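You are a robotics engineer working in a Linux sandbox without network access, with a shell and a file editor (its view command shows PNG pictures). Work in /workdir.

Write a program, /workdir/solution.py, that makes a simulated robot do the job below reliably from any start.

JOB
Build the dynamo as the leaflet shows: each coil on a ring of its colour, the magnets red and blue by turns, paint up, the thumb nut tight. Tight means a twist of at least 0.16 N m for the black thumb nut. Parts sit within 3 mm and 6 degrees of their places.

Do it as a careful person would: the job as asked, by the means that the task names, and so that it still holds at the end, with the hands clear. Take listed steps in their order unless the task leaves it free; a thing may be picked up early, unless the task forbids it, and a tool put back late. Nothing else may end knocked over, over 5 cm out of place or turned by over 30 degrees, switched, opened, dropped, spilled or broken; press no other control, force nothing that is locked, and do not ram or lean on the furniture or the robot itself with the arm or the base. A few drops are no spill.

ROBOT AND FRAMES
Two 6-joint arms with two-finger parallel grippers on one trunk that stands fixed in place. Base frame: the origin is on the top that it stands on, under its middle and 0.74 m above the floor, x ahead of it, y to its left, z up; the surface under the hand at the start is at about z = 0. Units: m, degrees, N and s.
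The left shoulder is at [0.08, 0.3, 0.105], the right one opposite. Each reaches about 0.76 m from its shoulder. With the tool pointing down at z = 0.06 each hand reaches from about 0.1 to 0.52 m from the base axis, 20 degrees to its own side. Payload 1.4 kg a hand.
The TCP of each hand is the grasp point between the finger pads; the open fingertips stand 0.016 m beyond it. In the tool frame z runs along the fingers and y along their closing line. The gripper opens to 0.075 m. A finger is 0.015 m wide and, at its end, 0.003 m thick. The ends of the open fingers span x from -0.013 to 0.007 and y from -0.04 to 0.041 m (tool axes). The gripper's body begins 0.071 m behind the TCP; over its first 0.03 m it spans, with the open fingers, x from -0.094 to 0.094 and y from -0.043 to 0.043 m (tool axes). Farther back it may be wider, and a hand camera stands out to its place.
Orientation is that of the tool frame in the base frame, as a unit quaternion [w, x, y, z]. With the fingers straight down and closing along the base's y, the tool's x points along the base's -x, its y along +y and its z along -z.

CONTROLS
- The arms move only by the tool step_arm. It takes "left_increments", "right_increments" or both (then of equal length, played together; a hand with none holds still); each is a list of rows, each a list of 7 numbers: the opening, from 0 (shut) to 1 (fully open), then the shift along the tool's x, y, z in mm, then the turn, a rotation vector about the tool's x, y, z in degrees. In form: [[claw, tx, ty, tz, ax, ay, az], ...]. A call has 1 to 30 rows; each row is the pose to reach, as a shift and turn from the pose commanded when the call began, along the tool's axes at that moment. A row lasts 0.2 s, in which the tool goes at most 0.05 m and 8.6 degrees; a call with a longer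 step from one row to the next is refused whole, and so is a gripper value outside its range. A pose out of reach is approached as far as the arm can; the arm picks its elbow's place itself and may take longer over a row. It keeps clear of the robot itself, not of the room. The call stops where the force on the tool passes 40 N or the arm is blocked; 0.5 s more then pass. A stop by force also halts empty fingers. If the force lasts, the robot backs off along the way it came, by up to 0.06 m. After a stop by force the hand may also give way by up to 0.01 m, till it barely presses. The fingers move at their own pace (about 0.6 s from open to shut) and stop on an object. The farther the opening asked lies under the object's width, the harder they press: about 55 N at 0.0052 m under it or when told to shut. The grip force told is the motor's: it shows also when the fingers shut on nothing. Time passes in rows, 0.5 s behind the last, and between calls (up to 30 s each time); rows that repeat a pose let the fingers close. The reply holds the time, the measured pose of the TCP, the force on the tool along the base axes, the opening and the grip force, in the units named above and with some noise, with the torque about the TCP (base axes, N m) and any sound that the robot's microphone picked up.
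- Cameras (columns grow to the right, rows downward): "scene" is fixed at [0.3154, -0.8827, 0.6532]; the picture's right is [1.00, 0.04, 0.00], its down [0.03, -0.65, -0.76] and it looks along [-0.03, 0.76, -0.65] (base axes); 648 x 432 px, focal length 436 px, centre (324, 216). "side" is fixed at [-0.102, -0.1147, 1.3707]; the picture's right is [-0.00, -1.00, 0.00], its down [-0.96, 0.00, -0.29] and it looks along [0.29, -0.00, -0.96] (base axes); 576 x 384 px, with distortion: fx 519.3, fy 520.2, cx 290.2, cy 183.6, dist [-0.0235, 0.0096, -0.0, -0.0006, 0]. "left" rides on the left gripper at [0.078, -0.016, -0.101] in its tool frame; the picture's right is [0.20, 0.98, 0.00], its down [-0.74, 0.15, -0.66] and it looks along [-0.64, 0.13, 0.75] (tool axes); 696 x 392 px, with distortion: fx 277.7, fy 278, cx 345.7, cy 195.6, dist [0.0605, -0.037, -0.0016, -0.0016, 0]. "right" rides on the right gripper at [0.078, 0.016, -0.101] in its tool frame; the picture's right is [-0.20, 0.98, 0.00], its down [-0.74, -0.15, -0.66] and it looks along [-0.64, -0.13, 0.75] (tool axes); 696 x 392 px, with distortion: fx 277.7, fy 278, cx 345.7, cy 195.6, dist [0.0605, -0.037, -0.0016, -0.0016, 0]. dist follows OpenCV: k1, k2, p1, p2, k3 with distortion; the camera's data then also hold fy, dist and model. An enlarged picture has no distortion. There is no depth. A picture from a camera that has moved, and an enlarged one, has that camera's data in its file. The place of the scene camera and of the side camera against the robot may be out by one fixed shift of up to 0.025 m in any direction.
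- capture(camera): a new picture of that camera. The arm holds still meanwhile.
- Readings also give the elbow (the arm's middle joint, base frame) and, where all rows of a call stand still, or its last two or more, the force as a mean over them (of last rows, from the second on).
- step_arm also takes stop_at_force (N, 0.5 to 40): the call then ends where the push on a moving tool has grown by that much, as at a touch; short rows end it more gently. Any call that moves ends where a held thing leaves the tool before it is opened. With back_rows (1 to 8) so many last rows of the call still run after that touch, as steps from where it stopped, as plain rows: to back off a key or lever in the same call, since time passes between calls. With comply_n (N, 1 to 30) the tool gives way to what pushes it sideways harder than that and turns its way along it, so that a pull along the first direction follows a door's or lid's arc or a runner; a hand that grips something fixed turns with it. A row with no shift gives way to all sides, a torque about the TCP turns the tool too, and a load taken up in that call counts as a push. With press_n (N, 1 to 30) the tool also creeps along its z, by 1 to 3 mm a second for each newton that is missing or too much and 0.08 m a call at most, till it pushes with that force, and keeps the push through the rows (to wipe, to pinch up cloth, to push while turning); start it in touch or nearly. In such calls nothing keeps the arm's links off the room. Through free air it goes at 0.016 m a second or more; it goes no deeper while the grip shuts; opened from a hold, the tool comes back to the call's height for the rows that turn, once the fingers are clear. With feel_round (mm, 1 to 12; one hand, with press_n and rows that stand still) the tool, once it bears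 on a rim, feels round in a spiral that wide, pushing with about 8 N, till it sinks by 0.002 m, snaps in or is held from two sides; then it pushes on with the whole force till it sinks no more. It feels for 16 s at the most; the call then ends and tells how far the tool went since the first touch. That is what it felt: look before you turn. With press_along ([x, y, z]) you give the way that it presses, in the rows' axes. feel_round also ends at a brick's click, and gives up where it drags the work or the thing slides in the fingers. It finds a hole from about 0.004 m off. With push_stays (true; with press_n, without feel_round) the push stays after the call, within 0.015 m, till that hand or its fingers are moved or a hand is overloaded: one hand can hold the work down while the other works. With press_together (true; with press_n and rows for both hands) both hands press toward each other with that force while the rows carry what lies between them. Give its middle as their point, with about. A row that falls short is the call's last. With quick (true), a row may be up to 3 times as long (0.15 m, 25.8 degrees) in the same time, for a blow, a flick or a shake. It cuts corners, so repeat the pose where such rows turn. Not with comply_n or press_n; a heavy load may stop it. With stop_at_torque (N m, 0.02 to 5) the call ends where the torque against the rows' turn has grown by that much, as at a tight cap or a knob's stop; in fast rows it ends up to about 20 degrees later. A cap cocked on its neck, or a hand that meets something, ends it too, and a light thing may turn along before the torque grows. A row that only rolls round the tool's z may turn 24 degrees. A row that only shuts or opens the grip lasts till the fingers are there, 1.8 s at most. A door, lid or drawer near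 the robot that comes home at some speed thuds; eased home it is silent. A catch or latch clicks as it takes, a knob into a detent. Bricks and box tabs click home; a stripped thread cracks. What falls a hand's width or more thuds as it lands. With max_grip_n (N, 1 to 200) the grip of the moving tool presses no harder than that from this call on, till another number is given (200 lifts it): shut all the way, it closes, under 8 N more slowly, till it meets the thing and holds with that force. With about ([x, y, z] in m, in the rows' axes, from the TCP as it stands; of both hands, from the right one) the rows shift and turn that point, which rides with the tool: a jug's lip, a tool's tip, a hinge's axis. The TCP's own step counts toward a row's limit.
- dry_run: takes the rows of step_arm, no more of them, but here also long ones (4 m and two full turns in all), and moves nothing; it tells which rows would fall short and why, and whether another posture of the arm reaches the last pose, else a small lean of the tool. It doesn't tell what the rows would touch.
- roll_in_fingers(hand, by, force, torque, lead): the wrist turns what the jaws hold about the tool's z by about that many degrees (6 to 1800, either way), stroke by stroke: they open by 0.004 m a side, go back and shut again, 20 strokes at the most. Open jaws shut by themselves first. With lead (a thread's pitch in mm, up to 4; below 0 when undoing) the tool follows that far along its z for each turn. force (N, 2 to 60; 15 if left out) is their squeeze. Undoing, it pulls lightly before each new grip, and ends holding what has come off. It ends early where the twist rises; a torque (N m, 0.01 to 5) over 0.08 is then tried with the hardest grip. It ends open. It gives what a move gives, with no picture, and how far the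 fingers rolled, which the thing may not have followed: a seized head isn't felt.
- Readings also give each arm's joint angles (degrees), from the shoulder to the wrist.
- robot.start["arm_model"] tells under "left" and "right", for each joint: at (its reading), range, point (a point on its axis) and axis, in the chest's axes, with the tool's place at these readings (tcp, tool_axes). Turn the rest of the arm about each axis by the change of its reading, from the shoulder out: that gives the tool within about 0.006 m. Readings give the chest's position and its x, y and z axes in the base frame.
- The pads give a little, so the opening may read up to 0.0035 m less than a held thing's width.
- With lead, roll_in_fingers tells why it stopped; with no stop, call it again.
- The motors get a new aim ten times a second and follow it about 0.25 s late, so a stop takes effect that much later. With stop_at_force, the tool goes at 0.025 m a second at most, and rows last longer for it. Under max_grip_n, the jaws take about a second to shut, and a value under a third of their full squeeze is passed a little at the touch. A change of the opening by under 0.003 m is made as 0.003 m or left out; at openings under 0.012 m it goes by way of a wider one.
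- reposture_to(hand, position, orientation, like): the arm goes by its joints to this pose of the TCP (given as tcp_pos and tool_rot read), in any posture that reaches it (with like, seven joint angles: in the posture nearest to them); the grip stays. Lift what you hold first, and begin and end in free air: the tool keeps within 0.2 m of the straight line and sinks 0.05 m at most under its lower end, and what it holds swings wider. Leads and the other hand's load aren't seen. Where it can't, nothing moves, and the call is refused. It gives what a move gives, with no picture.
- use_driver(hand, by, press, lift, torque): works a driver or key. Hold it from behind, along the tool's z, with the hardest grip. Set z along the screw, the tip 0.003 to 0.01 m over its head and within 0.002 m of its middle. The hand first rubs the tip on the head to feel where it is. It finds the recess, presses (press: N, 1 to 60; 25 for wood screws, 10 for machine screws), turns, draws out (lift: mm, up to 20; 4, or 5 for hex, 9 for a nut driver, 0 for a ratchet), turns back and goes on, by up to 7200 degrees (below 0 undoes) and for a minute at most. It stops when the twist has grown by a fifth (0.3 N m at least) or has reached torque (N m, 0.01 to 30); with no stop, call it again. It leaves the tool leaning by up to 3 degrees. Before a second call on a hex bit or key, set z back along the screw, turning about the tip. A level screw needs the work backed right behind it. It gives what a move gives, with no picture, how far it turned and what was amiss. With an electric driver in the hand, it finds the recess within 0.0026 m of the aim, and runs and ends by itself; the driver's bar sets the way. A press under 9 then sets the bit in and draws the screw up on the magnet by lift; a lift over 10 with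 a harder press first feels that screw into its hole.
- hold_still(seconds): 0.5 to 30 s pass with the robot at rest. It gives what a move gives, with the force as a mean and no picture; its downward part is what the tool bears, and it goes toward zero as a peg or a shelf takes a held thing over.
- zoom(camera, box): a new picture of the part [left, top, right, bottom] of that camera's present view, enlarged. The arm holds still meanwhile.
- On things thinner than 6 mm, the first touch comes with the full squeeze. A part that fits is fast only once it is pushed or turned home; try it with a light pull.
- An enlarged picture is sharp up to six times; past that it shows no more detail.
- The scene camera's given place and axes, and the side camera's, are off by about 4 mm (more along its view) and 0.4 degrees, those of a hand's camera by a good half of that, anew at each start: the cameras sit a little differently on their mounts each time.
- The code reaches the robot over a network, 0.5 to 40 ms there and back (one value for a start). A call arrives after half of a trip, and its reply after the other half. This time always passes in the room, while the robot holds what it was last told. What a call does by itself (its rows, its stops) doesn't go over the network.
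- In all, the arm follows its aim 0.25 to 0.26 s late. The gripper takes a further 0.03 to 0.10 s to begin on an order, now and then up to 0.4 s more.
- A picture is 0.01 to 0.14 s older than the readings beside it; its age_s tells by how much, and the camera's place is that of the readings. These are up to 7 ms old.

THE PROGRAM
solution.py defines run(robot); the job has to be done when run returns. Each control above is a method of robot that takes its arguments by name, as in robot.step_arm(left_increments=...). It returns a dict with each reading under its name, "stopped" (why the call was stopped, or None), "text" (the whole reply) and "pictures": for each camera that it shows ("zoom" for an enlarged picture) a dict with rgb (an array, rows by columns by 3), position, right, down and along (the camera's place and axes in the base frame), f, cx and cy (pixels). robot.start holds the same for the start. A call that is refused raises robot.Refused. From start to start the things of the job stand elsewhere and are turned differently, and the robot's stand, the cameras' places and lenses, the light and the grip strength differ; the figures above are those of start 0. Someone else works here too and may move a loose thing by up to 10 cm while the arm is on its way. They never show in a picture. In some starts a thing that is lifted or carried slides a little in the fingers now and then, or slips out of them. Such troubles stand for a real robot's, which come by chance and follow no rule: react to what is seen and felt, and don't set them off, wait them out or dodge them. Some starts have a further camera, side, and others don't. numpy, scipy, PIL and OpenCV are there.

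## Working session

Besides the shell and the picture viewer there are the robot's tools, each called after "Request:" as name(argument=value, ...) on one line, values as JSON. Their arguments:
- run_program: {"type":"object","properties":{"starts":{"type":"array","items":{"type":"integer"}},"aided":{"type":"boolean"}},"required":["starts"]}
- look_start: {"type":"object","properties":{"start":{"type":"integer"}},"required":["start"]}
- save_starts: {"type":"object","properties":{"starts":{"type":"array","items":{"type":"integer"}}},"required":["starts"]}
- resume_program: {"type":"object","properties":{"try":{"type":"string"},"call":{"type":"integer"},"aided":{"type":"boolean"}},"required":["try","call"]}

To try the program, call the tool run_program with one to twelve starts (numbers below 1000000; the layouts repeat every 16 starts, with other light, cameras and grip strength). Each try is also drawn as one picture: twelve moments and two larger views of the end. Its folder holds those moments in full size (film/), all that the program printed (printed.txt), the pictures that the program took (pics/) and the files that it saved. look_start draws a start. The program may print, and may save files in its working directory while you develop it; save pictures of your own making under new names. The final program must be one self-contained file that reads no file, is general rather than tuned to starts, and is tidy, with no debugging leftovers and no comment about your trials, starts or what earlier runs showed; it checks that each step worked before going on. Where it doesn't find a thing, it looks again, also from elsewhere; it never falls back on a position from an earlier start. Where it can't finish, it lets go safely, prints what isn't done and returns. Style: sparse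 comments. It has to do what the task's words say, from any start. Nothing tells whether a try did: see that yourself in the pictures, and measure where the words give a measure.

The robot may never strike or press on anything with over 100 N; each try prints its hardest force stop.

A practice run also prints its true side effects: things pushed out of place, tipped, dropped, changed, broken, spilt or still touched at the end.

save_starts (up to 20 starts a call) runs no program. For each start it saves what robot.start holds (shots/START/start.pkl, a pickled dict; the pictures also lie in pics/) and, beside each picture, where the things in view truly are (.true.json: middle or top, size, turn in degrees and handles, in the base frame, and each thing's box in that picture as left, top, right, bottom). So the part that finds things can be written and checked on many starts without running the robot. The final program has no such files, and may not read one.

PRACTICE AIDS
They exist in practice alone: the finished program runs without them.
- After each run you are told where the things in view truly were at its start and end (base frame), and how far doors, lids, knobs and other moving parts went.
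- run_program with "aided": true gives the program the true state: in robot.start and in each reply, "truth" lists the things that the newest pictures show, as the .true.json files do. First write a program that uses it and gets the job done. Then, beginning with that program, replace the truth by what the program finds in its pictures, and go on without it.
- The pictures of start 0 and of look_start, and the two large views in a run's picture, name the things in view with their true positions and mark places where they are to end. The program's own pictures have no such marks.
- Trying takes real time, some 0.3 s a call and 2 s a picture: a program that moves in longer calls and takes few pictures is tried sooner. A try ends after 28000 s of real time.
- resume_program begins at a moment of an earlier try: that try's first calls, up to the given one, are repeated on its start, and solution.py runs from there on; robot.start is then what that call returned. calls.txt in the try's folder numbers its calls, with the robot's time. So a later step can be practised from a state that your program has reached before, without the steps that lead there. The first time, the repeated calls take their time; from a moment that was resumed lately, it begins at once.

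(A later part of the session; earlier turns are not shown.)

```bash
cd /workdir && cat p1_geo.py p3_arm.py
```

```text
"""Builds the pedal desk dynamo. Lengths are in mm; a pose is a 4 x 4 matrix."""
from collections import namedtuple
from functools import lru_cache
from itertools import combinations

import cv2
import numpy as np
from scipy.ndimage import gaussian_filter1d, minimum_filter1d
from scipy.optimize import linear_sum_assignment
from scipy.spatial.transform import Rotation

UP = np.array([0.0, 0.0, 1.0])


class Trouble(Exception):
    """A step did not work and may be tried again."""


class GiveUp(Exception):
    """The job cannot be finished."""


def frame(place=(0, 0, 0), axes=None):
    pose = np.eye(4)
    pose[:3, 3] = place
    if axes is not None:
        pose[:3, :3] = axes
    return pose


def turn(vector):
    return cv2.Rodrigues(np.asarray(vector, float))[0]


def turn_of(axes):
    return Rotation.from_matrix(axes[:3, :3]).as_rotvec()


def about_z(degrees):
    return turn([0, 0, np.radians(degrees)])


def between(a, b):
    """The shortest turn that takes the direction a to b."""
    axis = np.cross(a, b)
    size = np.linalg.norm(axis)
    return turn(axis * np.arctan2(size, a @ b) / max(size, 1e-12))


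def angle(a, b):
    return np.degrees(np.arctan2(np.linalg.norm(np.cross(a, b)), a @ b))


def inverse(pose):
    return frame(-pose[:3, :3].T @ pose[:3, 3], pose[:3, :3].T)


def apply(pose, points):
    return np.asarray(points, float) @ pose[:3, :3].T + pose[:3, 3]


def wrap(degrees, period=360):
    return (degrees + period / 2) % period - period / 2


def bearing_of(vector):
    return np.degrees(np.arctan2(vector[1], vector[0]))


def polar(radius, degrees, z=0.0):
    a = np.radians(degrees)
    return np.stack(np.broadcast_arrays(radius * np.cos(a), radius * np.sin(a), z), -1)


def apart(a, b):
    return float(np.hypot(a[0] - b[0], a[1] - b[1]))


FLIP = np.diag([-1.0, 1.0, -1.0])
TIP, FULL_WIDTH = 16.0, 75.0
UPPER_ARM, FOREARM = 264.0, 252.2
Posture = namedtuple('Posture', 'points axes spare')


def pointing_down(yaw, lean=0.0):
    """Tool axes with the fingers down. The camera looks toward `yaw`; `lean` tips the fingers that way."""
    return about_z(yaw) @ turn([0, -np.radians(lean), 0]) @ FLIP


def finger_section(z):
    """The back edge and the thickness of a finger at this place along the tool."""
    return np.interp(z, (-56, 10, TIP), (-94, -10, -6)), np.interp(z, (-56, -8, TIP), (27, 7.2, 3))


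def hand_hulls(width, behind=-94.0):
    """Convex pieces of the hand as its camera sees it, in the tool frame, cut off at x = `behind`."""
    hulls = []
    for side in (-1, 1):
        for levels in ((TIP, 10, -8), (-8, -62)):
            hulls.append([(x, side * (width / 2 + y), z) for z in levels
                          for x in (7, max(finger_section(z)[0], behind)) for y in (0, finger_section(z)[1])])
    half = max(width / 2 + 30, 50)
    hulls.append([(x, y, z) for x in (12, -94) for y in (-half, half) for z in (-60, -100)])
    return [np.array(hull, float) for hull in hulls]


@lru_cache(None)
def hand_points(width):
    """Points all over the fingers, the gripper's body, its camera and the wrist, in the tool frame."""
    points = []
    for z in np.linspace(TIP, -56, 13):
        back, thick = finger_section(z)
        for x in np.linspace(7, back, 2 + int((7 - back) / 12)):
            points += [(x, side * (width / 2 + thick), z) for side in (-1, 1)]
        points += [(x, side * width / 2, z) for x in (7, back) for side in (-1, 1)]
    half = max(width / 2 + 27, 45)
    points += [(x, y, -62) for x in np.linspace(-94, 12, 8) for y in np.linspace(-half, half, 9)]
    points += [(x, y, -75) for x in np.linspace(25, 100, 6) for y in np.linspace(-42, 42, 6)]
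    rings = [polar(45, np.arange(0, 360, 30), z) - (43, 0, 0) for z in (-130, -200, -270)]
    return np.vstack([points] + rings)


class Arm:
    """One arm. `tool` is where the hand truly is: the reading, corrected by the joints' offsets."""

    def __init__(self, robot, name):
        self.robot, self.name = robot, name
        start = robot.start
        self.base = (np.array(start['chest position']) + start['arm_model'][name]['point'][0] * np.array([1, 1, 0]))
        self.base *= 1000
        self.offsets = np.zeros(6)
        self.note(start)
        self.opening = FULL_WIDTH
        self.wide = View(start['pictures'][name])
        self.mount = inverse(self.reading) @ self.wide.pose
        self.wood = None
        self.tips_found = False
        self.load, self.load_width = None, 0.0
        self.home = self.pose_at((-12 if name == 'right' else 0, 235, 150, 0, 0, 0))
        self.parked = False

    def note(self, reply):
        w, x, y, z = reply[self.name + '_tool_rot']
        self.reading = frame(np.array(reply[self.name + '_tcp_pos']) * 1000,
                             Rotation.from_quat([x, y, z, w]).as_matrix())
        self.width = reply[self.name + '_grip_width'] * 1000
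        self.force = np.array(reply[self.name + '_ft_force'])
        self.stopped = reply['stopped']
        return reply

    def posture(self, pose):
        """The joints' axes at a pose of the tool, and the degrees left to the nearest joint limit."""
        cross = apply(pose, (-43.5, 0, -166.6))
        heading = bearing_of(cross - self.base)
        out, side, along = polar(1, heading), polar(1, heading + 90), pose[:3, 2]
        link = along - (along @ side) * side
        link /= np.linalg.norm(link)
        shoulder, wrist = self.base + 20 * out, cross - 74 * link
        span = np.linalg.norm(wrist - shoulder)

        def pitch(vector):
            return np.degrees(np.arctan2(vector @ out, vector[2]))

        spread = (UPPER_ARM ** 2 + span ** 2 - FOREARM ** 2) / (2 * UPPER_ARM * span)
        upper = pitch(wrist - shoulder) - np.degrees(np.arccos(np.clip(spread, -1, 1)))
        elbow = shoulder + turn(side * np.radians(upper)) @ UP * UPPER_ARM
        fore = pitch(wrist - elbow) + 13.8
        rock = np.cross(side, link)
        spare = min(88 - abs(wrap(pitch(link) - fore)), 175 - fore + upper, fore - upper - 35,
                    118 - angle(rock, pose[:3, 0]))
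        return Posture(np.array([self.base, shoulder, elbow, wrist, cross, cross]),
                       np.array([UP, side, side, side, rock, along]), spare)

    def bent(self, pose, offsets):
        points, axes, _ = self.posture(pose)
        for point, axis, offset in zip(points[::-1], axes[::-1], offsets[::-1]):
            twist = turn(axis * offset)
            pose = frame(point - twist @ point, twist) @ pose
        return pose

    @property
    def tool(self):
        return self.bent(self.reading, self.offsets)

    pose = tool

    def spare(self, pose):
        return self.posture(self.bent(pose, -self.offsets)).spare

    def within_reach(self, pose):
        """The pose, leaned outward as far as the wrist needs."""
        side = polar(1, bearing_of(pose[:3, 3] - self.base) + 90)
        for lean in range(0, 40, 2):
            leaned = frame(pose[:3, 3], turn(-side * np.radians(lean)) @ pose[:3, :3])
            if self.spare(leaned) > 2:
                return leaned
        return pose

    def stance(self, pose):
        """A pose as bearing, radius and height about the base, then roll and tilt."""
        axes = pose[:3, :3] @ FLIP
        tilt = between(UP, axes[:, 2])
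        yaw = bearing_of((tilt.T @ axes)[:, 0])
        heading = bearing_of(pose[:3, 3] - self.base)
        return np.array([heading, apart(pose[:3, 3], self.base), pose[2, 3], wrap(yaw - heading),
                         *(about_z(-heading) @ turn_of(tilt))[:2]])

    def pose_at(self, stance):
        heading, radius, z, roll, *tilt = stance
        place = polar(radius, heading, z) + self.base * (1, 1, 0)
        return frame(place, about_z(heading) @ turn([*tilt, 0]) @ pointing_down(roll))

    def rows(self, poses):
        back = inverse(self.reading)
        steps = [back @ self.bent(pose, -self.offsets) for pose in poses]
        return [[self.opening / FULL_WIDTH, *step[:3, 3].tolist(), *np.degrees(turn_of(step)).tolist()]
                for step in steps]

    def send(self, rows, **options):
        return self.note(self.robot.step_arm(**{self.name + '_increments': rows}, **options))

    def stay(self, count=1, **options):
        return self.send([[self.opening / FULL_WIDTH, 0, 0, 0, 0, 0, 0]] * count, **options)

    def follow(self, corners, pace=40.0, **options):
        """Goes smoothly along a chain of poses, at most `pace` mm a row."""
        corners = [self.tool] + list(corners)
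        steps = [inverse(a) @ b for a, b in zip(corners, corners[1:])]
        lengths = [max(np.linalg.norm(step[:3, 3]) / pace, np.degrees(np.linalg.norm(turn_of(step))) / 7.5, 1e-6)
                   for step in steps]
        marks = np.append(0, np.cumsum(lengths))
        count = int(np.ceil(marks[-1] + min(marks[-1], 2)))
        speeds = np.minimum(np.minimum(np.arange(count) + 1, count - np.arange(count)), 3.0)
        while marks[-1] * speeds.max() / speeds.sum() > 1:
            speeds = np.insert(speeds, len(speeds) // 2, speeds.max())
        poses = []
        for mark in np.cumsum(speeds) / speeds.sum() * marks[-1]:
            k = min(np.searchsorted(marks, mark) - 1, len(steps) - 1)
            share = (mark - marks[k]) / lengths[k]
            poses.append(corners[k] @ frame(steps[k][:3, 3] * share, turn(turn_of(steps[k]) * share)))
        for chunk in np.array_split(poses, 1 + (len(poses) - 1) // 23):
            self.send(self.rows(chunk), **options)
            if self.stopped:
                break

    def settle(self, goal):
        for _ in range(2):
            miss = goal[:3, 3] - self.tool[:3, 3]
            if np.linalg.norm(miss) < 1.2:
                break
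            self.follow([frame(0.75 * miss) @ self.tool], 15.0)

    def creep(self, goal):
        """A fine move that always ends the same way round the base, to take up the joint's play."""
        back = polar(1, bearing_of(goal[:3, 3] - self.base) - 90)
        self.send(self.rows([frame(back * mm) @ goal for mm in (4, 4, 2, 0.8, 0)]))

    def grip(self, opening, force=None):
        self.opening = min(opening, FULL_WIDTH)
        self.stay(**({} if force is None else {'max_grip_n': force}))

    def take(self, part):
        part.put(part.pose, self)
        part.local[1, 3] = 0
        self.load, self.load_width = part, self.width

    def holds(self):
        return self.width > self.load_width - 4

    def check_hold(self):
        if self.load is not None and (not self.holds() or 'left the tool' in (self.stopped or '')):
            raise Trouble(f'the {self.load.kind} slipped out of the fingers')

    def aim(self, view):
        """Sets the view's camera from the present calibration; gives the change."""
        before, tool = view.pose, self.bent(view.reading, self.offsets)
        view.pose = tool @ self.mount
        return view.pose @ inverse(before)

    def look(self, points=None):
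        """A picture of the hand camera: all of it, or enlarged round the points."""
        if points is None:
            view = View(self.robot.capture(camera=self.name)['pictures'][self.name], self.wood)
        else:
            self.wide.pose = self.tool @ self.mount
            size = self.wide.size
            pixels = np.clip(self.wide.project(np.asarray(points, float)), 0, size)
            low, high = pixels.min(0), pixels.max(0)
            half = size * np.clip(((high - low) / size).max(), 0.19, 1.0) / 2
            middle = np.clip((low + high) / 2, half, size - half)
            box = np.rint([*(middle - half), *(middle + half)]).astype(int).tolist()
            view = View(self.robot.zoom(camera=self.name, box=box)['pictures']['zoom'], self.wood)
        view.reading, view.width = self.reading, self.width
        self.aim(view)
        self.mask_hand(view)
        return view

    def mask_hand(self, view, behind=-94.0):
        tool = view.pose @ inverse(self.mount)
        view.blind[:] = 0
        for hull in hand_hulls(view.width, behind):
            view.cover(apply(tool, hull))
        grow = 1 + 2 * int(np.ceil(0.6 * view.scale_at(tool[:3, 3])))
        view.blind = cv2.dilate(view.blind, np.ones((grow, grow), np.uint8))

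    def find_fingertips(self):
        """Corrects the camera's place on the hand by the outline of the open fingers."""
        if self.tips_found:
            return
        points, ways = [], []
        for side in (-1, 1):
            for z in np.linspace(13, -5, 10):
                points.append((7, side * (self.width / 2 + finger_section(z)[1]), z))
                ways.append((0, side, 0))
            points += [(7, side * (self.width / 2 + y), TIP) for y in (1.5, 2.0)] * 2
            ways += [(0, 0, 1)] * 4
        points, ways = np.array(points), np.array(ways)
        view = self.look(apply(self.tool, [(7, y, z) for y in (-52, 52) for z in (-12, 30)]))
        view.pose = self.mount.copy()
        line = np.arange(-8.0, 8.1)
        shifts = np.stack(np.meshgrid(line, line, line[::2]), -1).reshape(-1, 3) @ view.pose[:3, :3].T
        inner, outer = (np.log(view.colours(view.project(points + side * ways - shifts[:, None])).sum(-1) + 20)
                        for side in (-1, 1))
        view.pose[:3, 3] += shifts[np.clip(outer - inner, -0.3, 0.3).sum(1).argmax()]
        steps = np.arange(-1.5, 1.5, 0.05)
        normals = np.cross(points - view.eye, np.where(ways[:, 2:] > 0, (0, 1, 0), ways * 0.175 - (0, 0, 1)))
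        normals /= np.linalg.norm(normals, axis=1, keepdims=True)
        for _ in range(3):
            light = view.colours(view.project(points[:, None] + steps[None, :, None] * ways[:, None])).sum(-1)
            rise = np.gradient(gaussian_filter1d(light, 3), axis=1)
            misses, shift = -steps[rise.argmax(1)] * (ways * normals).sum(1), np.zeros(3)
            for _ in range(6):
                weight = (rise.max(1) > 2.5) / (1 + ((misses - normals @ shift) / 0.3) ** 2)
                shift = np.linalg.solve(normals.T @ (normals * weight[:, None]) + 0.002 * np.eye(3),
                                        normals.T @ (misses * weight))
            view.pose[:3, 3] += shift
        if min(weight[:14].mean(), weight[14:].mean()) > 0.7 and weight[ways[:, 2] > 0].mean() > 0.3:
            self.mount, self.tips_found = view.pose, True
```

```bash
cd /workdir && cat p7_job.py
```

```text
# Where a part belongs on another, the height at which it starts to go in, and how far above its
# place the fingers have to let it go.
Seat = namedtuple('Seat', 'on place entry short', defaults=(0.0,))
ROTOR_FOOT = 36.0
GRIP_FORCE, PUSH_FORCE = 30.0, 14.0
HOVER, AIM = 5.0, 0.9


class Job(Looker):
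    def pick(self, arm, part, lean, near_roll):
        hold = HOLDS[part.kind]
        rise = max(solid.top for solid in part.solids()) - part.place[2] - hold.bite + 12
        arm.opening = hold.width + 13
        for _ in range(4):
            _, grasp = self.best_grasp(arm, part.place, part, lean, near_roll=near_roll)
            if grasp is None:
                raise Trouble(f'there is no way to take the {part.kind}')
            self.travel(arm, raised(grasp, rise))
            arm.find_fingertips()
            before = part.place
            self.close_look(arm, part)
            if apart(before, part.place) < 7:
                break
        grasp = frame(part.place - before) @ grasp
        arm.follow([arm.within_reach(raised(grasp, rise - 6)), raised(grasp, 2)], 15.0, stop_at_force=22)
        if arm.stopped and arm.tool[2, 3] > grasp[2, 3] + 4:
            raise Trouble(f'the fingers met something beside the {part.kind}')
        arm.settle(grasp)
        arm.grip(0.0, GRIP_FORCE)
        if not hold.width - 4.5 < arm.width < hold.width + 1.5:
            raise Trouble(f'the fingers missed the {part.kind}')
        arm.take(part)
        self.look_in_hand(arm)

    def let_go(self, arm):
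        part = arm.load
        arm.load = None
        part.put(part.pose)
        arm.grip(HOLDS[part.kind].width + 10)
        arm.follow([arm.within_reach(raised(arm.tool, 32))], 20.0)

    def plan(self, part, seat):
        """The arm, the lean and the roll with which the part can be both taken and mounted."""
        options = []
        for lean in HOLDS[part.kind].leans:
            for arm in self.arms:
                there, place = self.best_grasp(arm, apply(seat.on.pose, seat.place), part, lean,
                                               seat.entry - seat.place[2] + HOVER + 1)
                if place is not None:
                    here, _ = self.best_grasp(arm, part.place, part, lean)
                    options.append((here + there + lean / 4, arm, lean, arm.stance(place)[3]))
            options.sort(key=lambda option: option[0])
            if options and options[0][0] < 3 + lean / 4:
                break
        return options[0][1:] if options and options[0][0] < 14 else None

    def free_place(self, arm, part, lean):
        """A pose of the hand that sets the part down where the arm nearer to the stator takes it with ease."""
        builder = min(self.arms, key=lambda arm: apart(arm.base, self.stator.place))
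        options = []
        for spot in self.bench.free_spots(part, [builder, builder, arm]):
            cost, down = self.best_grasp(arm, spot, part, lean)
            cost += self.best_grasp(builder, spot, part, 0)[0] + len(options) / 10
            options.append((cost, spot, down))
            if cost < 2:
                break
        cost, spot, down = min(options, key=lambda option: option[0], default=(np.inf, None, None))
        if cost == np.inf:
            raise GiveUp(f'there is no free place for the {part.kind}')
        return spot, down

    def set_down(self, arm, spot, down):
        part = arm.load
        self.travel(arm, raised(carrying(part, down, frame(spot)), 14))
        self.look_in_hand(arm)
        arm.follow([raised(carrying(part, down, frame(spot)), -2)], 5.0, stop_at_force=PUSH_FORCE)
        arm.check_hold()
        self.let_go(arm)
        part.put(level(part.pose, 0))

    def hand_over(self, part):
        options = []
        for lean in (0, 10, -12, 20, -22, 30, -32, 38):
            options += [(self.best_grasp(arm, part.place, part, lean)[0] + abs(lean) / 5, arm, lean)
                        for arm in self.arms]
            cost, arm, lean = min(options, key=lambda option: option[0])
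            if cost < 5:
                break
        if cost == np.inf:
            raise GiveUp(f'the {part.kind} is out of reach')
        spot, down = self.free_place(arm, part, lean)
        self.pick(arm, part, lean, arm.stance(down)[3])
        self.set_down(arm, spot, down)

    def fetch(self, kind, seat):
        """Takes a part of this kind into a hand that can mount it; gives the arm and its lean."""
        if not self.bench.loose(kind):
            self.search(kind)
        if not self.bench.loose(kind):
            raise GiveUp(f'the {kind} was not found')
        part = min(self.bench.loose(kind), key=lambda part: apart(part.place, self.stator.place))
        plan = self.plan(part, seat)
        if plan is None:
            self.hand_over(part)
            plan = self.plan(part, seat)
        if plan is None:
            raise Trouble(f'there is no way to mount the {kind}')
        arm, lean, roll = plan
        self.pick(arm, part, lean, roll)
        return arm, lean

    def bring(self, arm, seat, lean):
        """Carries the held part to above its seat."""
        part = arm.load
        height = seat.entry - seat.place[2] + HOVER
        target = seat.on.pose @ frame(seat.place)
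        _, tool = self.best_grasp(arm, target[:3, 3], part, lean, height, arm.stance(arm.tool)[3])
        if tool is None:
            raise Trouble(f'there is no way to mount the {part.kind}')
        if part.kind == 'rotor':
            # Over its seat the rotor hides the stator, so the last look is taken from beside it.
            stance = arm.stance(carrying(part, tool, raised(target, height + 5)))
            beside = arm.within_reach(arm.pose_at(stance - (np.degrees(105 / stance[1]), 0, 0, 0, 0, 0)))
            self.travel(arm, beside)
            arm.creep(beside)
            target = self.sight(arm, seat.on) @ frame(seat.place)
        self.travel(arm, carrying(part, tool, raised(target, height + 4)))
        self.look_in_hand(arm)

    def line_up(self, arm, seat):
        """Centres the held part just over its seat; gives the seat's pose as the hand sees it."""
        part = arm.load
        height = seat.entry - seat.place[2] + HOVER
        target = seat.on.pose @ frame(seat.place)
        for count in range(8):
            if part.kind != 'rotor':
                target = self.sight(arm, seat.on) @ frame(seat.place)
            miss = (inverse(target) @ part.pose)[:3, 3] - UP * height
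            tilt = angle(target[:3, 2], part.pose[:3, 2])
            if count and np.hypot(*miss[:2]) < AIM + 0.05 * count and tilt < 1.2 and abs(miss[2]) < 3:
                break
            goal = target @ frame(UP * height + (miss * 0.3 if count else 0))
            arm.creep(carrying(part, arm.tool, goal if tilt > 0.8 else frame(goal[:3, 3], part.pose[:3, :3])))
            arm.check_hold()
        return target

    def push_in(self, arm, seat, target, feel):
        """Lowers the held part into its seat; tells whether it went in."""
        part = arm.load
        up = target[:3, 2]

        def height():
            return (part.place - target[:3, 3]) @ up

        def over(mm):
            return frame(target[:3, 3] + up * mm - part.place) @ arm.tool

        entry = seat.entry - seat.place[2]
        arm.follow([over(height() - 1.5), over(seat.short - 3)], 5.0, stop_at_force=PUSH_FORCE)
        arm.check_hold()
        if height() > seat.short + 2 and (feel or part.kind == 'rotor'):
            arm.stay(2, press_n=8, feel_round=4, press_along=(arm.tool[:3, :3].T @ -up).tolist())
            arm.follow([raised(arm.tool, seat.short - 3 - height())], 5.0, stop_at_force=PUSH_FORCE)
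            arm.check_hold()
        if height() < max(seat.short + 2, entry - 7) and (part.kind != 'rotor' or height() < 3):
            return True
        arm.follow([raised(arm.tool, entry + HOVER + 2 - height())], 10.0)
        arm.check_hold()
        return False

    def tamp(self, arm, kind, seat):
        """Presses on a part that stands too high in its seat, with a fingertip on either side of its axis."""
        sample = Part(kind, seat.on.pose @ frame(seat.place))
        top = max(solid.top for solid in sample.solids()) - sample.place[2]
        axes = between(arm.tool[:3, 2], -UP) @ arm.tool[:3, :3]

        def pressing(target, height):
            return arm.within_reach(frame(target[:3, 3] + UP * (top + TIP + height), axes))

        arm.opening = HOLDS[kind].straddle
        height = seat.entry - seat.place[2] - top + 6 if kind in ('bearing', 'sleeve') else 14
        self.travel(arm, pressing(sample.pose, height))
        for _ in range(2):
            target = self.sight(arm, seat.on) @ frame(seat.place)
            arm.creep(pressing(target, height))
        arm.follow([pressing(target, -3)], 5.0, stop_at_force=PUSH_FORCE)
        arm.follow([pressing(target, height + 4)], 15.0)
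        arm.grip(50.0)

    def seated(self, arm, kind, seat):
        """Whether a part of this kind sits in the seat; one that sticks is pressed home."""
        for _ in range(3):
            pose = self.see_in_seat(arm, kind, seat)
            if pose is None or apart(pose[:3, 3], (0, 0)) > 3.5:
                return None
            if pose[2, 3] < 2 and angle(pose[:3, 2], UP) < 3:
                return seat.on.pose @ frame(seat.place, level(pose)[:3, :3])
            self.tamp(arm, kind, seat)
        return None

    def recover(self, wheel):
        """Frees the working hand, finds the dynamo again and sets down what the hand still holds."""
        arm = next(arm for arm in self.arms if not arm.parked)
        arm.stay()
        if arm.load is not None and not arm.holds():
            self.bench.lose(arm.load)
            arm.load = None
        if arm.load is None:
            arm.grip(arm.width + 12)
        arm.follow([arm.within_reach(raised(arm.tool, max(100 - arm.tool[2, 3], 15)))], 20.0)
        if arm.load is not None:
            lean = -np.degrees(np.arcsin(arm.load.local[0, 2]))
            self.set_down(arm, *self.free_place(arm, arm.load, lean))
        arm = self.nearer_arm(wheel.place)
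        self.look_over(arm, wheel.place)
        self.sight(arm, wheel, 110)
        return arm

    def mount(self, kind, seat):
        tried = False
        for attempt in range(8):
            try:
                pose = None
                if attempt:
                    arm = self.recover(seat.on)
                    pose = self.seated(arm, kind, seat) if tried else None
                if pose is None:
                    arm, lean = self.fetch(kind, seat)
                    tried, part = True, arm.load
                    self.bring(arm, seat, lean)
                    if not any(self.push_in(arm, seat, self.line_up(arm, seat), k > 0) for k in range(3)):
                        raise Trouble(f'the {kind} does not go in')
                    self.let_go(arm)
                    self.bench.lose(part)
                    if kind == 'rotor':
                        self.look_over(arm, seat.on.place)
                    pose = self.seated(arm, kind, seat)
                if pose is not None:
                    return self.bench.add(kind, pose, seat.on)
            except Trouble as trouble:
                print(f'Trying again: {trouble}.')
        raise GiveUp(f'the {kind} could not be mounted')

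    def build(self):
        self.survey()
        for kind in self.bench.missing():
            if kind in self.bench.missing():
                self.search(kind)
        for peg, colour in zip(*linear_sum_assignment(-np.tile(self.ring_votes, 2))):
            self.mount(COILS[colour % 3], Seat(self.stator, PEGS[peg] + UP * PLATE_TOP, PEG_TOP))
        self.mount('sleeve', Seat(self.stator, UP * PLATE_TOP, SHAFT_TOP))
        self.mount('bearing', Seat(self.stator, UP * ROTOR_FOOT, SHAFT_TOP))
        rotor = self.mount('rotor', Seat(self.stator, UP * ROTOR_FOOT, SHAFT_TOP))
        self.mount('bearing', Seat(rotor, UP * 19, SHAFT_TOP - ROTOR_FOOT, 5.0))
        for pocket, kind in zip(POCKETS, MAGNETS * 2):
            self.mount(kind, Seat(rotor, pocket + UP * DISC_TOP, POCKET_TOP))


def run(robot):
    Job(robot).build()
```

```bash
cd /workdir && cat p2_vis.py
```

```text
# A rim is a level circle on a part (origin: the middle of its foot). The part's own colour is
# found `inset` mm from it. `arc` is the stretch in view: its middle, counted from the side
# that faces the camera, and its half width. Only plain rims serve for the first, wide search.
Rim = namedtuple('Rim', 'radius z inset arc plain rough x y', defaults=(True, 0.0, 0.0, 0.0))
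Solid = namedtuple('Solid', 'x y radius foot top')
Probe = namedtuple('Probe', 'tone radius z arc x y', defaults=(0.0, 0.0))
Shape = namedtuple('Shape', 'radius height rims probes solids', defaults=((),))
ALL, NEAR, FAR = (0, 180), (0, 62), (180, 85)

PLATE_TOP, PEG_TOP, SHAFT_TOP = 12.0, 32.0, 73.3
DISC_TOP, POCKET_TOP = 3.8, 10.9
PEGS = polar(54.0, np.arange(6) * 60.0)
POCKETS = polar(55.0, np.arange(4) * 90.0)


def coil_shape(colour):
    rims = [Rim(18, 18, -5, FAR), Rim(7.5, 18, 5, ALL), Rim(18, 18, -5, NEAR, False),
            Rim(18, 16, None, NEAR, False), Rim(18, 0, None, NEAR, False)]
    return Shape(18, 18, rims, [[Probe(colour, 10, 18, ALL), Probe(colour, 16, 18, ALL)],
                                [Probe('-' + colour, 21, 18, FAR)]])


def magnet_shape(colour):
    rims = [Rim(12.5, 15, -4, FAR), Rim(12.5, 5.7, -2.5, NEAR), Rim(12.5, 15, -4, NEAR, False),
            Rim(12.33, 0, None, NEAR, False)]
    return Shape(12.5, 16, rims, [[Probe(colour, 4, 16, ALL), Probe(colour, 10.5, 16, ALL)],
                                  [Probe('-' + colour, 15, 16, FAR), Probe('-' + colour, 12.5, 2, NEAR)]])


def stator_shape():
    rims = [Rim(83.27, PLATE_TOP, -3, ALL, False)]
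    for x, y, _ in PEGS:
        rims += [Rim(22.6, PLATE_TOP, -2.5, ALL, x=x, y=y), Rim(14.15, PLATE_TOP, 2.5, ALL, False, x=x, y=y)]
    probes = [[Probe('paint', 20.3, PLATE_TOP, ALL, x, y) for x, y, _ in PEGS],
              [Probe('dark', 25, PLATE_TOP, ALL, x, y) for x, y, _ in PEGS],
              [Probe('dark', 80, PLATE_TOP, ALL)], [Probe('-dark', 88, PLATE_TOP, FAR), Probe('-dark', 90, 0, NEAR)]]
    solids = [Solid(0, 0, 5, 0, SHAFT_TOP)] + [Solid(x, y, 6.75, 0, PEG_TOP) for x, y, _ in PEGS]
    return Shape(85, PLATE_TOP, rims, probes, solids)


def rotor_shape():
    rims = [Rim(75, DISC_TOP, -2, ALL), Rim(20.96, 26, -2.2, ALL), Rim(16.6, 26, 2.2, ALL)]
    for x, y, _ in POCKETS:
        rims += [Rim(16.2, POCKET_TOP, -1.1, ALL, x=x, y=y), Rim(14, POCKET_TOP, 1.1, ALL, x=x, y=y)]
    probes = [[Probe('orange', 72, DISC_TOP, ALL), Probe('orange', 30, DISC_TOP, ALL)],
              [Probe('-orange', 79, DISC_TOP, FAR), Probe('-orange', 79, 0, NEAR)]]
    solids = [Solid(0, 0, 21, 0, 26)] + [Solid(x, y, 16.2, 0, POCKET_TOP) for x, y, _ in POCKETS]
    return Shape(75, DISC_TOP, rims, probes, solids)


SHAPES = {
    'stator': stator_shape(),
    'rotor': rotor_shape(),
    'yellow': coil_shape('yellow'), 'green': coil_shape('green'), 'white': coil_shape('white'),
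    'red': magnet_shape('red'), 'blue': magnet_shape('blue'),
    'sleeve': Shape(9, 24, [Rim(9, 24, -1.5, ALL), Rim(6.05, 24, 1.5, NEAR), Rim(5.5, 23.3, -2, FAR),
                            Rim(9, 0, -2, NEAR)],
                    [[Probe('brass', 9, 4, (0, 45)), Probe('brass', 9, 12, (0, 45)), Probe('brass', 9, 20, (0, 45))],
                     [Probe('dim', 3, 24, ALL)], [Probe('-dark', 7.5, 24, ALL)],
                     [Probe('-brass', 12, 24, FAR), Probe('-brass', 12, 0, NEAR)]]),
    'bearing': Shape(15, 9, [Rim(12.55, 9, -2.1, ALL), Rim(8.3, 9, 2.1, ALL), Rim(5.55, 8.5, None, NEAR, False)],
                     [[Probe('dark', 10.4, 9, ALL)], [Probe('-dark', 7, 9, ALL), Probe('-dark', 13.8, 9, ALL)]]),
    'nut': Shape(16, 15, [Rim(15.5, 15, -4, FAR, rough=0.5), Rim(5.4, 15, 4, ALL),
                          Rim(15.5, 4, -2, NEAR, rough=0.5)],
                 [[Probe('dark', 7.5, 15, ALL), Probe('dark', 13.5, 15, ALL)],
                  [Probe('-dark', 19, 15, FAR), Probe('-dark', 22, 2, NEAR)]]),
}

TONES = {
    'wood': lambda a, b, v: (abs(a) < 0.14) & (abs(b) < 0.24) & (v > -0.85),
    'yellow': lambda a, b, v: (abs(a) < 0.22) & (b > 0.45) & (v > 0.0),
    'green': lambda a, b, v: (a < -0.6) & (b > -0.2) & (v > -0.8),
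    'white': lambda a, b, v: (a < -0.1) & (a > -0.45) & (b < -0.2) & (b > -0.65) & (v > 0.08),
    'paper': lambda a, b, v: (a < -0.08) & (a > -0.45) & (b < -0.2) & (b > -0.65) & (v > -0.5),
    'red': lambda a, b, v: (a > 0.45) & (b < 0.05) & (v > -0.9),
    'blue': lambda a, b, v: (a < -0.3) & (b < -0.65),
    'orange': lambda a, b, v: (a > 0.38) & (b > 0.1),
    'brass': lambda a, b, v: (a > -0.08) & (a < 0.5) & (b > 0.3) & (v < 0.2),
    'dark': lambda a, b, v: (v < -0.75) & (abs(a) < 0.6),
    'dim': lambda a, b, v: v < -0.5,
}


def log_tones(rgb):
    level = np.log(rgb + 8.0)
    return np.stack([level[..., 0] - level[..., 1], level[..., 1] - level[..., 2], level.max(-1)], -1)


class View:
    """A picture with its camera. `blind` marks what the robot's own hand hides."""

    def __init__(self, picture, wood=None):
        self.rgb = np.asarray(picture['rgb'], np.float32)
        self.size = np.array(self.rgb.shape[1::-1])
        u, _, vt = np.linalg.svd(np.array([picture['right'], picture['down'], picture['along']], float).T)
        self.pose = frame(np.array(picture['position']) * 1000, u @ vt)
        self.reading, self.width = None, 0.0
        self.focal = np.array([picture['f'], picture.get('fy') or picture['f']], float)
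        self.centre = np.array([picture['cx'], picture['cy']], float) - 0.5
        self.lens = picture.get('dist')
        self.blind = np.zeros(self.rgb.shape[:2], np.uint8)
        self.tones = log_tones(cv2.GaussianBlur(self.rgb, (0, 0), 0.6))
        self.masks = {}
        self.wood = self.wood_tone() if wood is None else wood

    def wood_tone(self):
        tones = self.tones[::4, ::4].reshape(-1, 3)
        a, b, v = tones.T
        likely = (a > 0.08) & (a < 0.36) & (b > 0.2) & (b < 0.62) & (v > 4.1)
        return np.median(tones[likely], 0) if likely.sum() > 300 else np.array([0.21, 0.38, 4.9])

    @property
    def eye(self):
        return self.pose[:3, 3]

    def mask(self, tone):
        if tone not in self.masks:
            if tone[0] == '-':
                self.masks[tone] = ~self.mask(tone[1:])
            elif tone == 'paint':
                self.masks[tone] = self.mask('yellow') | self.mask('green') | self.mask('white')
            else:
                self.masks[tone] = TONES[tone](*np.moveaxis(self.tones - self.wood, -1, 0))
        return self.masks[tone]

    def bend(self, flat):
        if self.lens is None:
            return flat
        k1, k2, p1, p2, k3 = self.lens
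        x, y = np.clip(flat[..., 0], -2, 2), np.clip(flat[..., 1], -2, 2)
        r2 = np.minimum(x * x + y * y, 2.3)
        gain = r2 * (k1 + r2 * (k2 + r2 * k3))
        return flat + np.stack([x * gain + 2 * p1 * x * y + p2 * (r2 + 2 * x * x),
                                y * gain + 2 * p2 * x * y + p1 * (r2 + 2 * y * y)], -1)

    def project(self, points):
        seen = (points - self.eye) @ self.pose[:3, :3]
        return self.bend(seen[..., :2] / np.maximum(seen[..., 2:], 1.0)) * self.focal + self.centre

    def on_level(self, pixels, z):
        bent = (np.asarray(pixels, float) - self.centre) / self.focal
        flat = bent
        for _ in range(4):
            flat = flat + bent - self.bend(flat)
        rays = np.concatenate([flat, np.ones_like(flat[..., :1])], -1) @ self.pose[:3, :3].T
        return self.eye + rays * (z - self.eye[2]) / np.minimum(rays[..., 2:], -0.02)

    def scale_at(self, point):
        return self.focal[0] / max((point - self.eye) @ self.pose[:3, 2], 1.0)

    def lookup(self, pixels):
        """Row and column of each pixel, and whether the picture shows it."""
        whole = np.rint(np.clip(pixels, -9, 9999)).astype(int)
        inside = ((whole >= 2) & (whole < self.size - 2)).all(-1)
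        cols, rows = np.moveaxis(np.clip(whole, 0, self.size - 1), -1, 0)
        return rows, cols, inside & (self.blind[rows, cols] == 0)

    def colours(self, pixels):
        pixels = pixels.astype(np.float32)
        return cv2.remap(self.rgb, pixels[..., 0], pixels[..., 1], cv2.INTER_LINEAR, borderMode=cv2.BORDER_REPLICATE)

    def cover(self, points):
        hull = cv2.convexHull(np.clip(self.project(points), -5000, 5000).astype(np.int32))
        cv2.fillConvexPoly(self.blind, hull, 1)


def hidden(points, eye, solids, margin=0.6):
    """Which points lie behind one of the upright cylinders, seen from the eye."""
    rise = np.maximum(eye[2] - points[..., 2], 1.0)
    way = eye[:2] - points[..., :2]
    result = np.zeros(points.shape[:-1], bool)
    for x, y, radius, foot, top in solids:
        offset = np.array([x, y]) - points[..., :2]
        first = np.maximum(foot - points[..., 2], 0) / rise
        last = (top - points[..., 2]) / rise
        share = np.clip((offset * way).sum(-1) / np.maximum((way * way).sum(-1), 1e-6), first, last)
        gap = np.linalg.norm(offset - share[..., None] * way, axis=-1)
        result |= (last > first + 1e-3) & (gap < radius + margin)
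    return result


def arc_angles(item, eye, count):
    middle, half = item.arc
    return bearing_of(eye[:2] - (item.x, item.y)) + middle + half * (2 * np.arange(count) + 1 - count) / count


def likeness(view, groups, pose, shifts, solids=()):
    """How well the tones round each shifted place match the probes, from 0 to 1."""
    eye = apply(inverse(pose), view.eye)
    score = np.ones(len(shifts))
    for group in groups:
        hits, seen, total = np.zeros(len(shifts)), np.zeros(len(shifts)), 0
        for probe in group:
            count = int(np.clip(probe.radius * probe.arc[1] / 150, 5, 28))
            points = polar(probe.radius, arc_angles(probe, eye, count), probe.z) + (probe.x, probe.y, 0)
            points = points[~hidden(points, eye, solids, 0.0)]
            rows, cols, shown = view.lookup(view.project(apply(pose, points[None] + shifts[:, None])))
            hits += (view.mask(probe.tone)[rows, cols] & shown).sum(1)
            seen += shown.sum(1)
            total += len(points)
        score *= hits / np.maximum(seen, max(0.35 * total, 1))
    return score


def outline_match(view, rims, pose, shifts, width, solids=()):
    """How much of the rims has an edge within `width` mm at each shifted place, from 0 to 1."""
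    eye = apply(inverse(pose), view.eye)
    sides = []
    for rim in rims:
        angles = arc_angles(rim, eye, 16)
        points = np.array([polar(rim.radius + side * (width + rim.rough), angles, rim.z) for side in (-1, 1)])
        points += (rim.x, rim.y, 0)
        sides.append(points[:, ~hidden(points.mean(0), eye, solids)])
    pixels = [view.project(apply(pose, points[None] + shifts[:, None])) for points in np.concatenate(sides, 1)]
    if not pixels[0].size:
        return np.zeros(len(shifts))
    shown = view.lookup(pixels[0])[2] & view.lookup(pixels[1])[2]
    contrast = np.linalg.norm(view.colours(pixels[0]) - view.colours(pixels[1]), axis=-1)
    return (shown * contrast ** 2 / (contrast ** 2 + 200)).sum(1) / np.maximum(shown.sum(1), shown.shape[1] / 2)


def grid(span, step):
    line = np.arange(-round(span / step), round(span / step) + 1) * step
    return np.stack([*np.meshgrid(line, line), np.zeros((len(line),) * 2)], -1).reshape(-1, 3)


def best_shift(view, groups, pose, span, step, solids=()):
    """Slides the probes over the part's own level; gives the best pose and its score."""
    shifts = grid(span, step)
    score = likeness(view, groups, pose, shifts, solids)
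    best = shifts[np.argmax(score)]
    plateau = (score >= score.max() - 0.03) & (np.linalg.norm(shifts - best, axis=1) < 4 * step)
    return pose @ frame(shifts[plateau].mean(0)), float(score.max())


def find_edges(view, rim, pose, reach, solids):
    """Searches across a rim for its edge; gives the points, where they show, and the normals."""
    eye = apply(inverse(pose), view.eye)
    middle = np.array([rim.x, rim.y, 0.0])
    scale = view.scale_at(apply(pose, middle))
    angles = arc_angles(rim, eye, int(np.clip(rim.radius * scale * rim.arc[1] / 110, 12, 96)))
    points = polar(rim.radius, angles, rim.z) + middle
    pixels = view.project(apply(pose, points))
    tangent = view.project(apply(pose, polar(rim.radius, angles + 0.1, rim.z) + middle)) - pixels
    tangent /= np.maximum(np.linalg.norm(tangent, axis=1, keepdims=True), 1e-9)
    normal = np.stack([-tangent[:, 1], tangent[:, 0]], -1) * np.sign(rim.inset or 1)
    span = max((reach + rim.rough) * scale, 1.5)
    shown = ~hidden(points, eye, solids)
    for side in (-1, 0, 1):
        shown &= view.lookup(pixels + side * min(span, 4) * normal)[2]
    if shown.sum() < 3:
        return np.zeros((0, 3)), np.zeros((0, 2)), np.zeros((0, 2)), np.zeros(0, bool)
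    points, pixels, tangent, normal, angles = (v[shown] for v in (points, pixels, tangent, normal, angles))
    step = max(0.5, span / 16)
    steps = np.arange(-int(span / step) - 7, int(span / step) + 8) * step
    line = pixels[:, None] + steps[None, :, None] * normal[:, None]
    profile = sum(view.colours(line + side * tangent[:, None]) for side in (-1, 0, 1)) / 3
    slope = np.linalg.norm(profile[:, 8:-4] - profile[:, 4:-8], axis=2)
    weight = np.exp(-0.7 * (steps[6:-6] / span) ** 2) * view.lookup(line[:, 6:-6])[2]
    if rim.inset:
        face = view.colours(view.project(apply(pose, polar(rim.radius + rim.inset, angles, rim.z) + middle))[None])
        off = log_tones(profile[:, :-12] + 20) - log_tones(np.median(face[0], 0) + 20)
        weight = weight / (1 + ((off / (0.35, 0.35, 0.4)) ** 2).sum(-1))
    peak = (slope[:, 1:-1] >= slope[:, :-2]) & (slope[:, 1:-1] >= slope[:, 2:])
    worth = (slope * weight)[:, 1:-1] * peak
    row, at = np.arange(len(points)), worth.argmax(1) + 1
    before, top, after = (slope[row, at + k] for k in (-1, 0, 1))
    fine = np.clip(0.5 * (after - before) / np.maximum(2 * top - before - after, 1e-6), -1, 1)
    return points, pixels + (steps[at + 6] + fine * step)[:, None] * normal, normal, worth.max(1) > 2.5


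Fit = namedtuple('Fit', 'pose quality count')


def fit(views, shape, pose, reaches, slack=(8.0, 5.0), solids=()):
    """Fits the shape's rims to the edges in the views. `slack`: the trust in the pose, mm and degrees."""
    solids = list(shape.solids) + list(solids)
    stiffness = np.repeat([1 / slack[0], 1 / np.radians(slack[1])], 3)
    first, pose, quality, count = pose, pose.copy(), 0.0, 0
    for reach in reaches:
        found = []
        for view in views:
            rims = [rim for rim in shape.rims if rim.plain or reach < 0.7]
            edges = [find_edges(view, rim, pose, reach, solids) for rim in rims]
            points, pixels, normal, clear = (np.concatenate(column) for column in zip(*edges))
            sizes = [len(edge[0]) for edge in edges]
            rough = np.repeat([rim.rough for rim in rims], sizes)
            plain = np.repeat([rim.plain for rim in rims], sizes)
            found.append((view, points, pixels, normal, clear, rough, plain))
        for _ in range(4):
            normal_matrix = np.diag(stiffness ** 2)
            drift = np.append(pose[:3, 3] - first[:3, 3], turn_of(pose[:3, :3] @ first[:3, :3].T))
            pull = -stiffness ** 2 * drift
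            count = good = 0
            for view, points, pixels, normal, clear, rough, plain in found:
                world = apply(pose, points)
                shown = view.project(world)
                scale = view.scale_at(pose[:3, 3])
                miss = ((pixels - shown) * normal).sum(1)
                along = np.stack([((view.project(world + axis * 0.1) - shown) * normal).sum(1) * 10
                                  for axis in np.eye(3)], -1)
                rows = np.hstack([along, np.cross(world - pose[:3, 3], along)])
                spread = np.maximum(reach * scale / 4, 0.45) + 1.5 * rough * scale
                weight = clear / (spread ** 2 + miss ** 2) * spread ** 2 / (spread ** 2 + 0.3 * miss ** 2)
                normal_matrix += rows.T @ (rows * weight[:, None])
                pull += rows.T @ (miss * weight)
                count += plain.sum()
                good += (plain & clear & (abs(miss) < 0.6 + (0.08 + 1.4 * rough) * scale)).sum()
            change = np.linalg.solve(normal_matrix, pull)
            pose = frame(pose[:3, 3] + change[:3], turn(change[3:]) @ pose[:3, :3])
            quality = good / max(count, 1)
    return Fit(pose, float(quality), int(count))


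def locate(view, shape, pose, span, slack, solids=()):
    """The best fit of the shape within about `span` mm of the pose."""
    solids = list(solids)
    shifts = grid(span, 1.0)
    tone = likeness(view, shape.probes, pose, shifts, solids)
    scores = []
    for depth in (0.0, -0.03, 0.03):
        start = frame((pose[:3, 3] - view.eye) * depth) @ pose
        match = outline_match(view, shape.rims, start, shifts * (1 + depth), 0.8, solids)
        scores += [(score, start, shift * (1 + depth), shift)
                   for score, shift in zip(match * (3 + tone), shifts)]
    best, tried = Fit(pose, 0.0, 0), []
    for _, start, step, shift in sorted(scores, key=lambda score: -score[0]):
        if all(np.linalg.norm(shift - other) > 1.5 for other in tried):
            tried.append(shift)
            found = fit([view], shape, start @ frame(step), (1.5, 1.0, 0.6, 0.5), slack, solids)
            best = found if found.quality > best.quality else best
            if best.quality > 0.88 or len(tried) > 5:
                break
    return best


def locate_wheel(view, shape, pose, span, slack, solids=()):
    """For the stator and the rotor: the rims round the axis give the place, then the others the heading."""
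    hub = [rim for rim in shape.rims if rim.x == rim.y == 0]
    first = [rim for rim in shape.rims if rim.x > 0 and abs(rim.y) < 1]
    count = (len(shape.rims) - len(hub)) // len(first)
    if span > 8:
        pose = best_shift(view, shape.probes[-2:], pose, span, max(span / 30, 1.5), solids)[0]
    pose = locate(view, shape._replace(rims=[rim._replace(plain=True) for rim in hub]), pose, 7, slack, solids).pose
    headings = np.arange(360) - 180 // count
    match = outline_match(view, [rim._replace(x=0, y=0) for rim in first], pose, polar(first[0].x, headings), 1.0)
    pose = pose @ frame(axes=about_z(headings[match.reshape(count, -1).sum(0).argmax()]))
    return fit([view], shape, pose, (2, 1.5, 1, 0.6, 0.5), slack, solids)


def find(view, kind, pose, span, slack, solids=()):
    search = locate_wheel if kind in ('stator', 'rotor') else locate
    return search(view, SHAPES[kind], pose, span, slack, solids)
```

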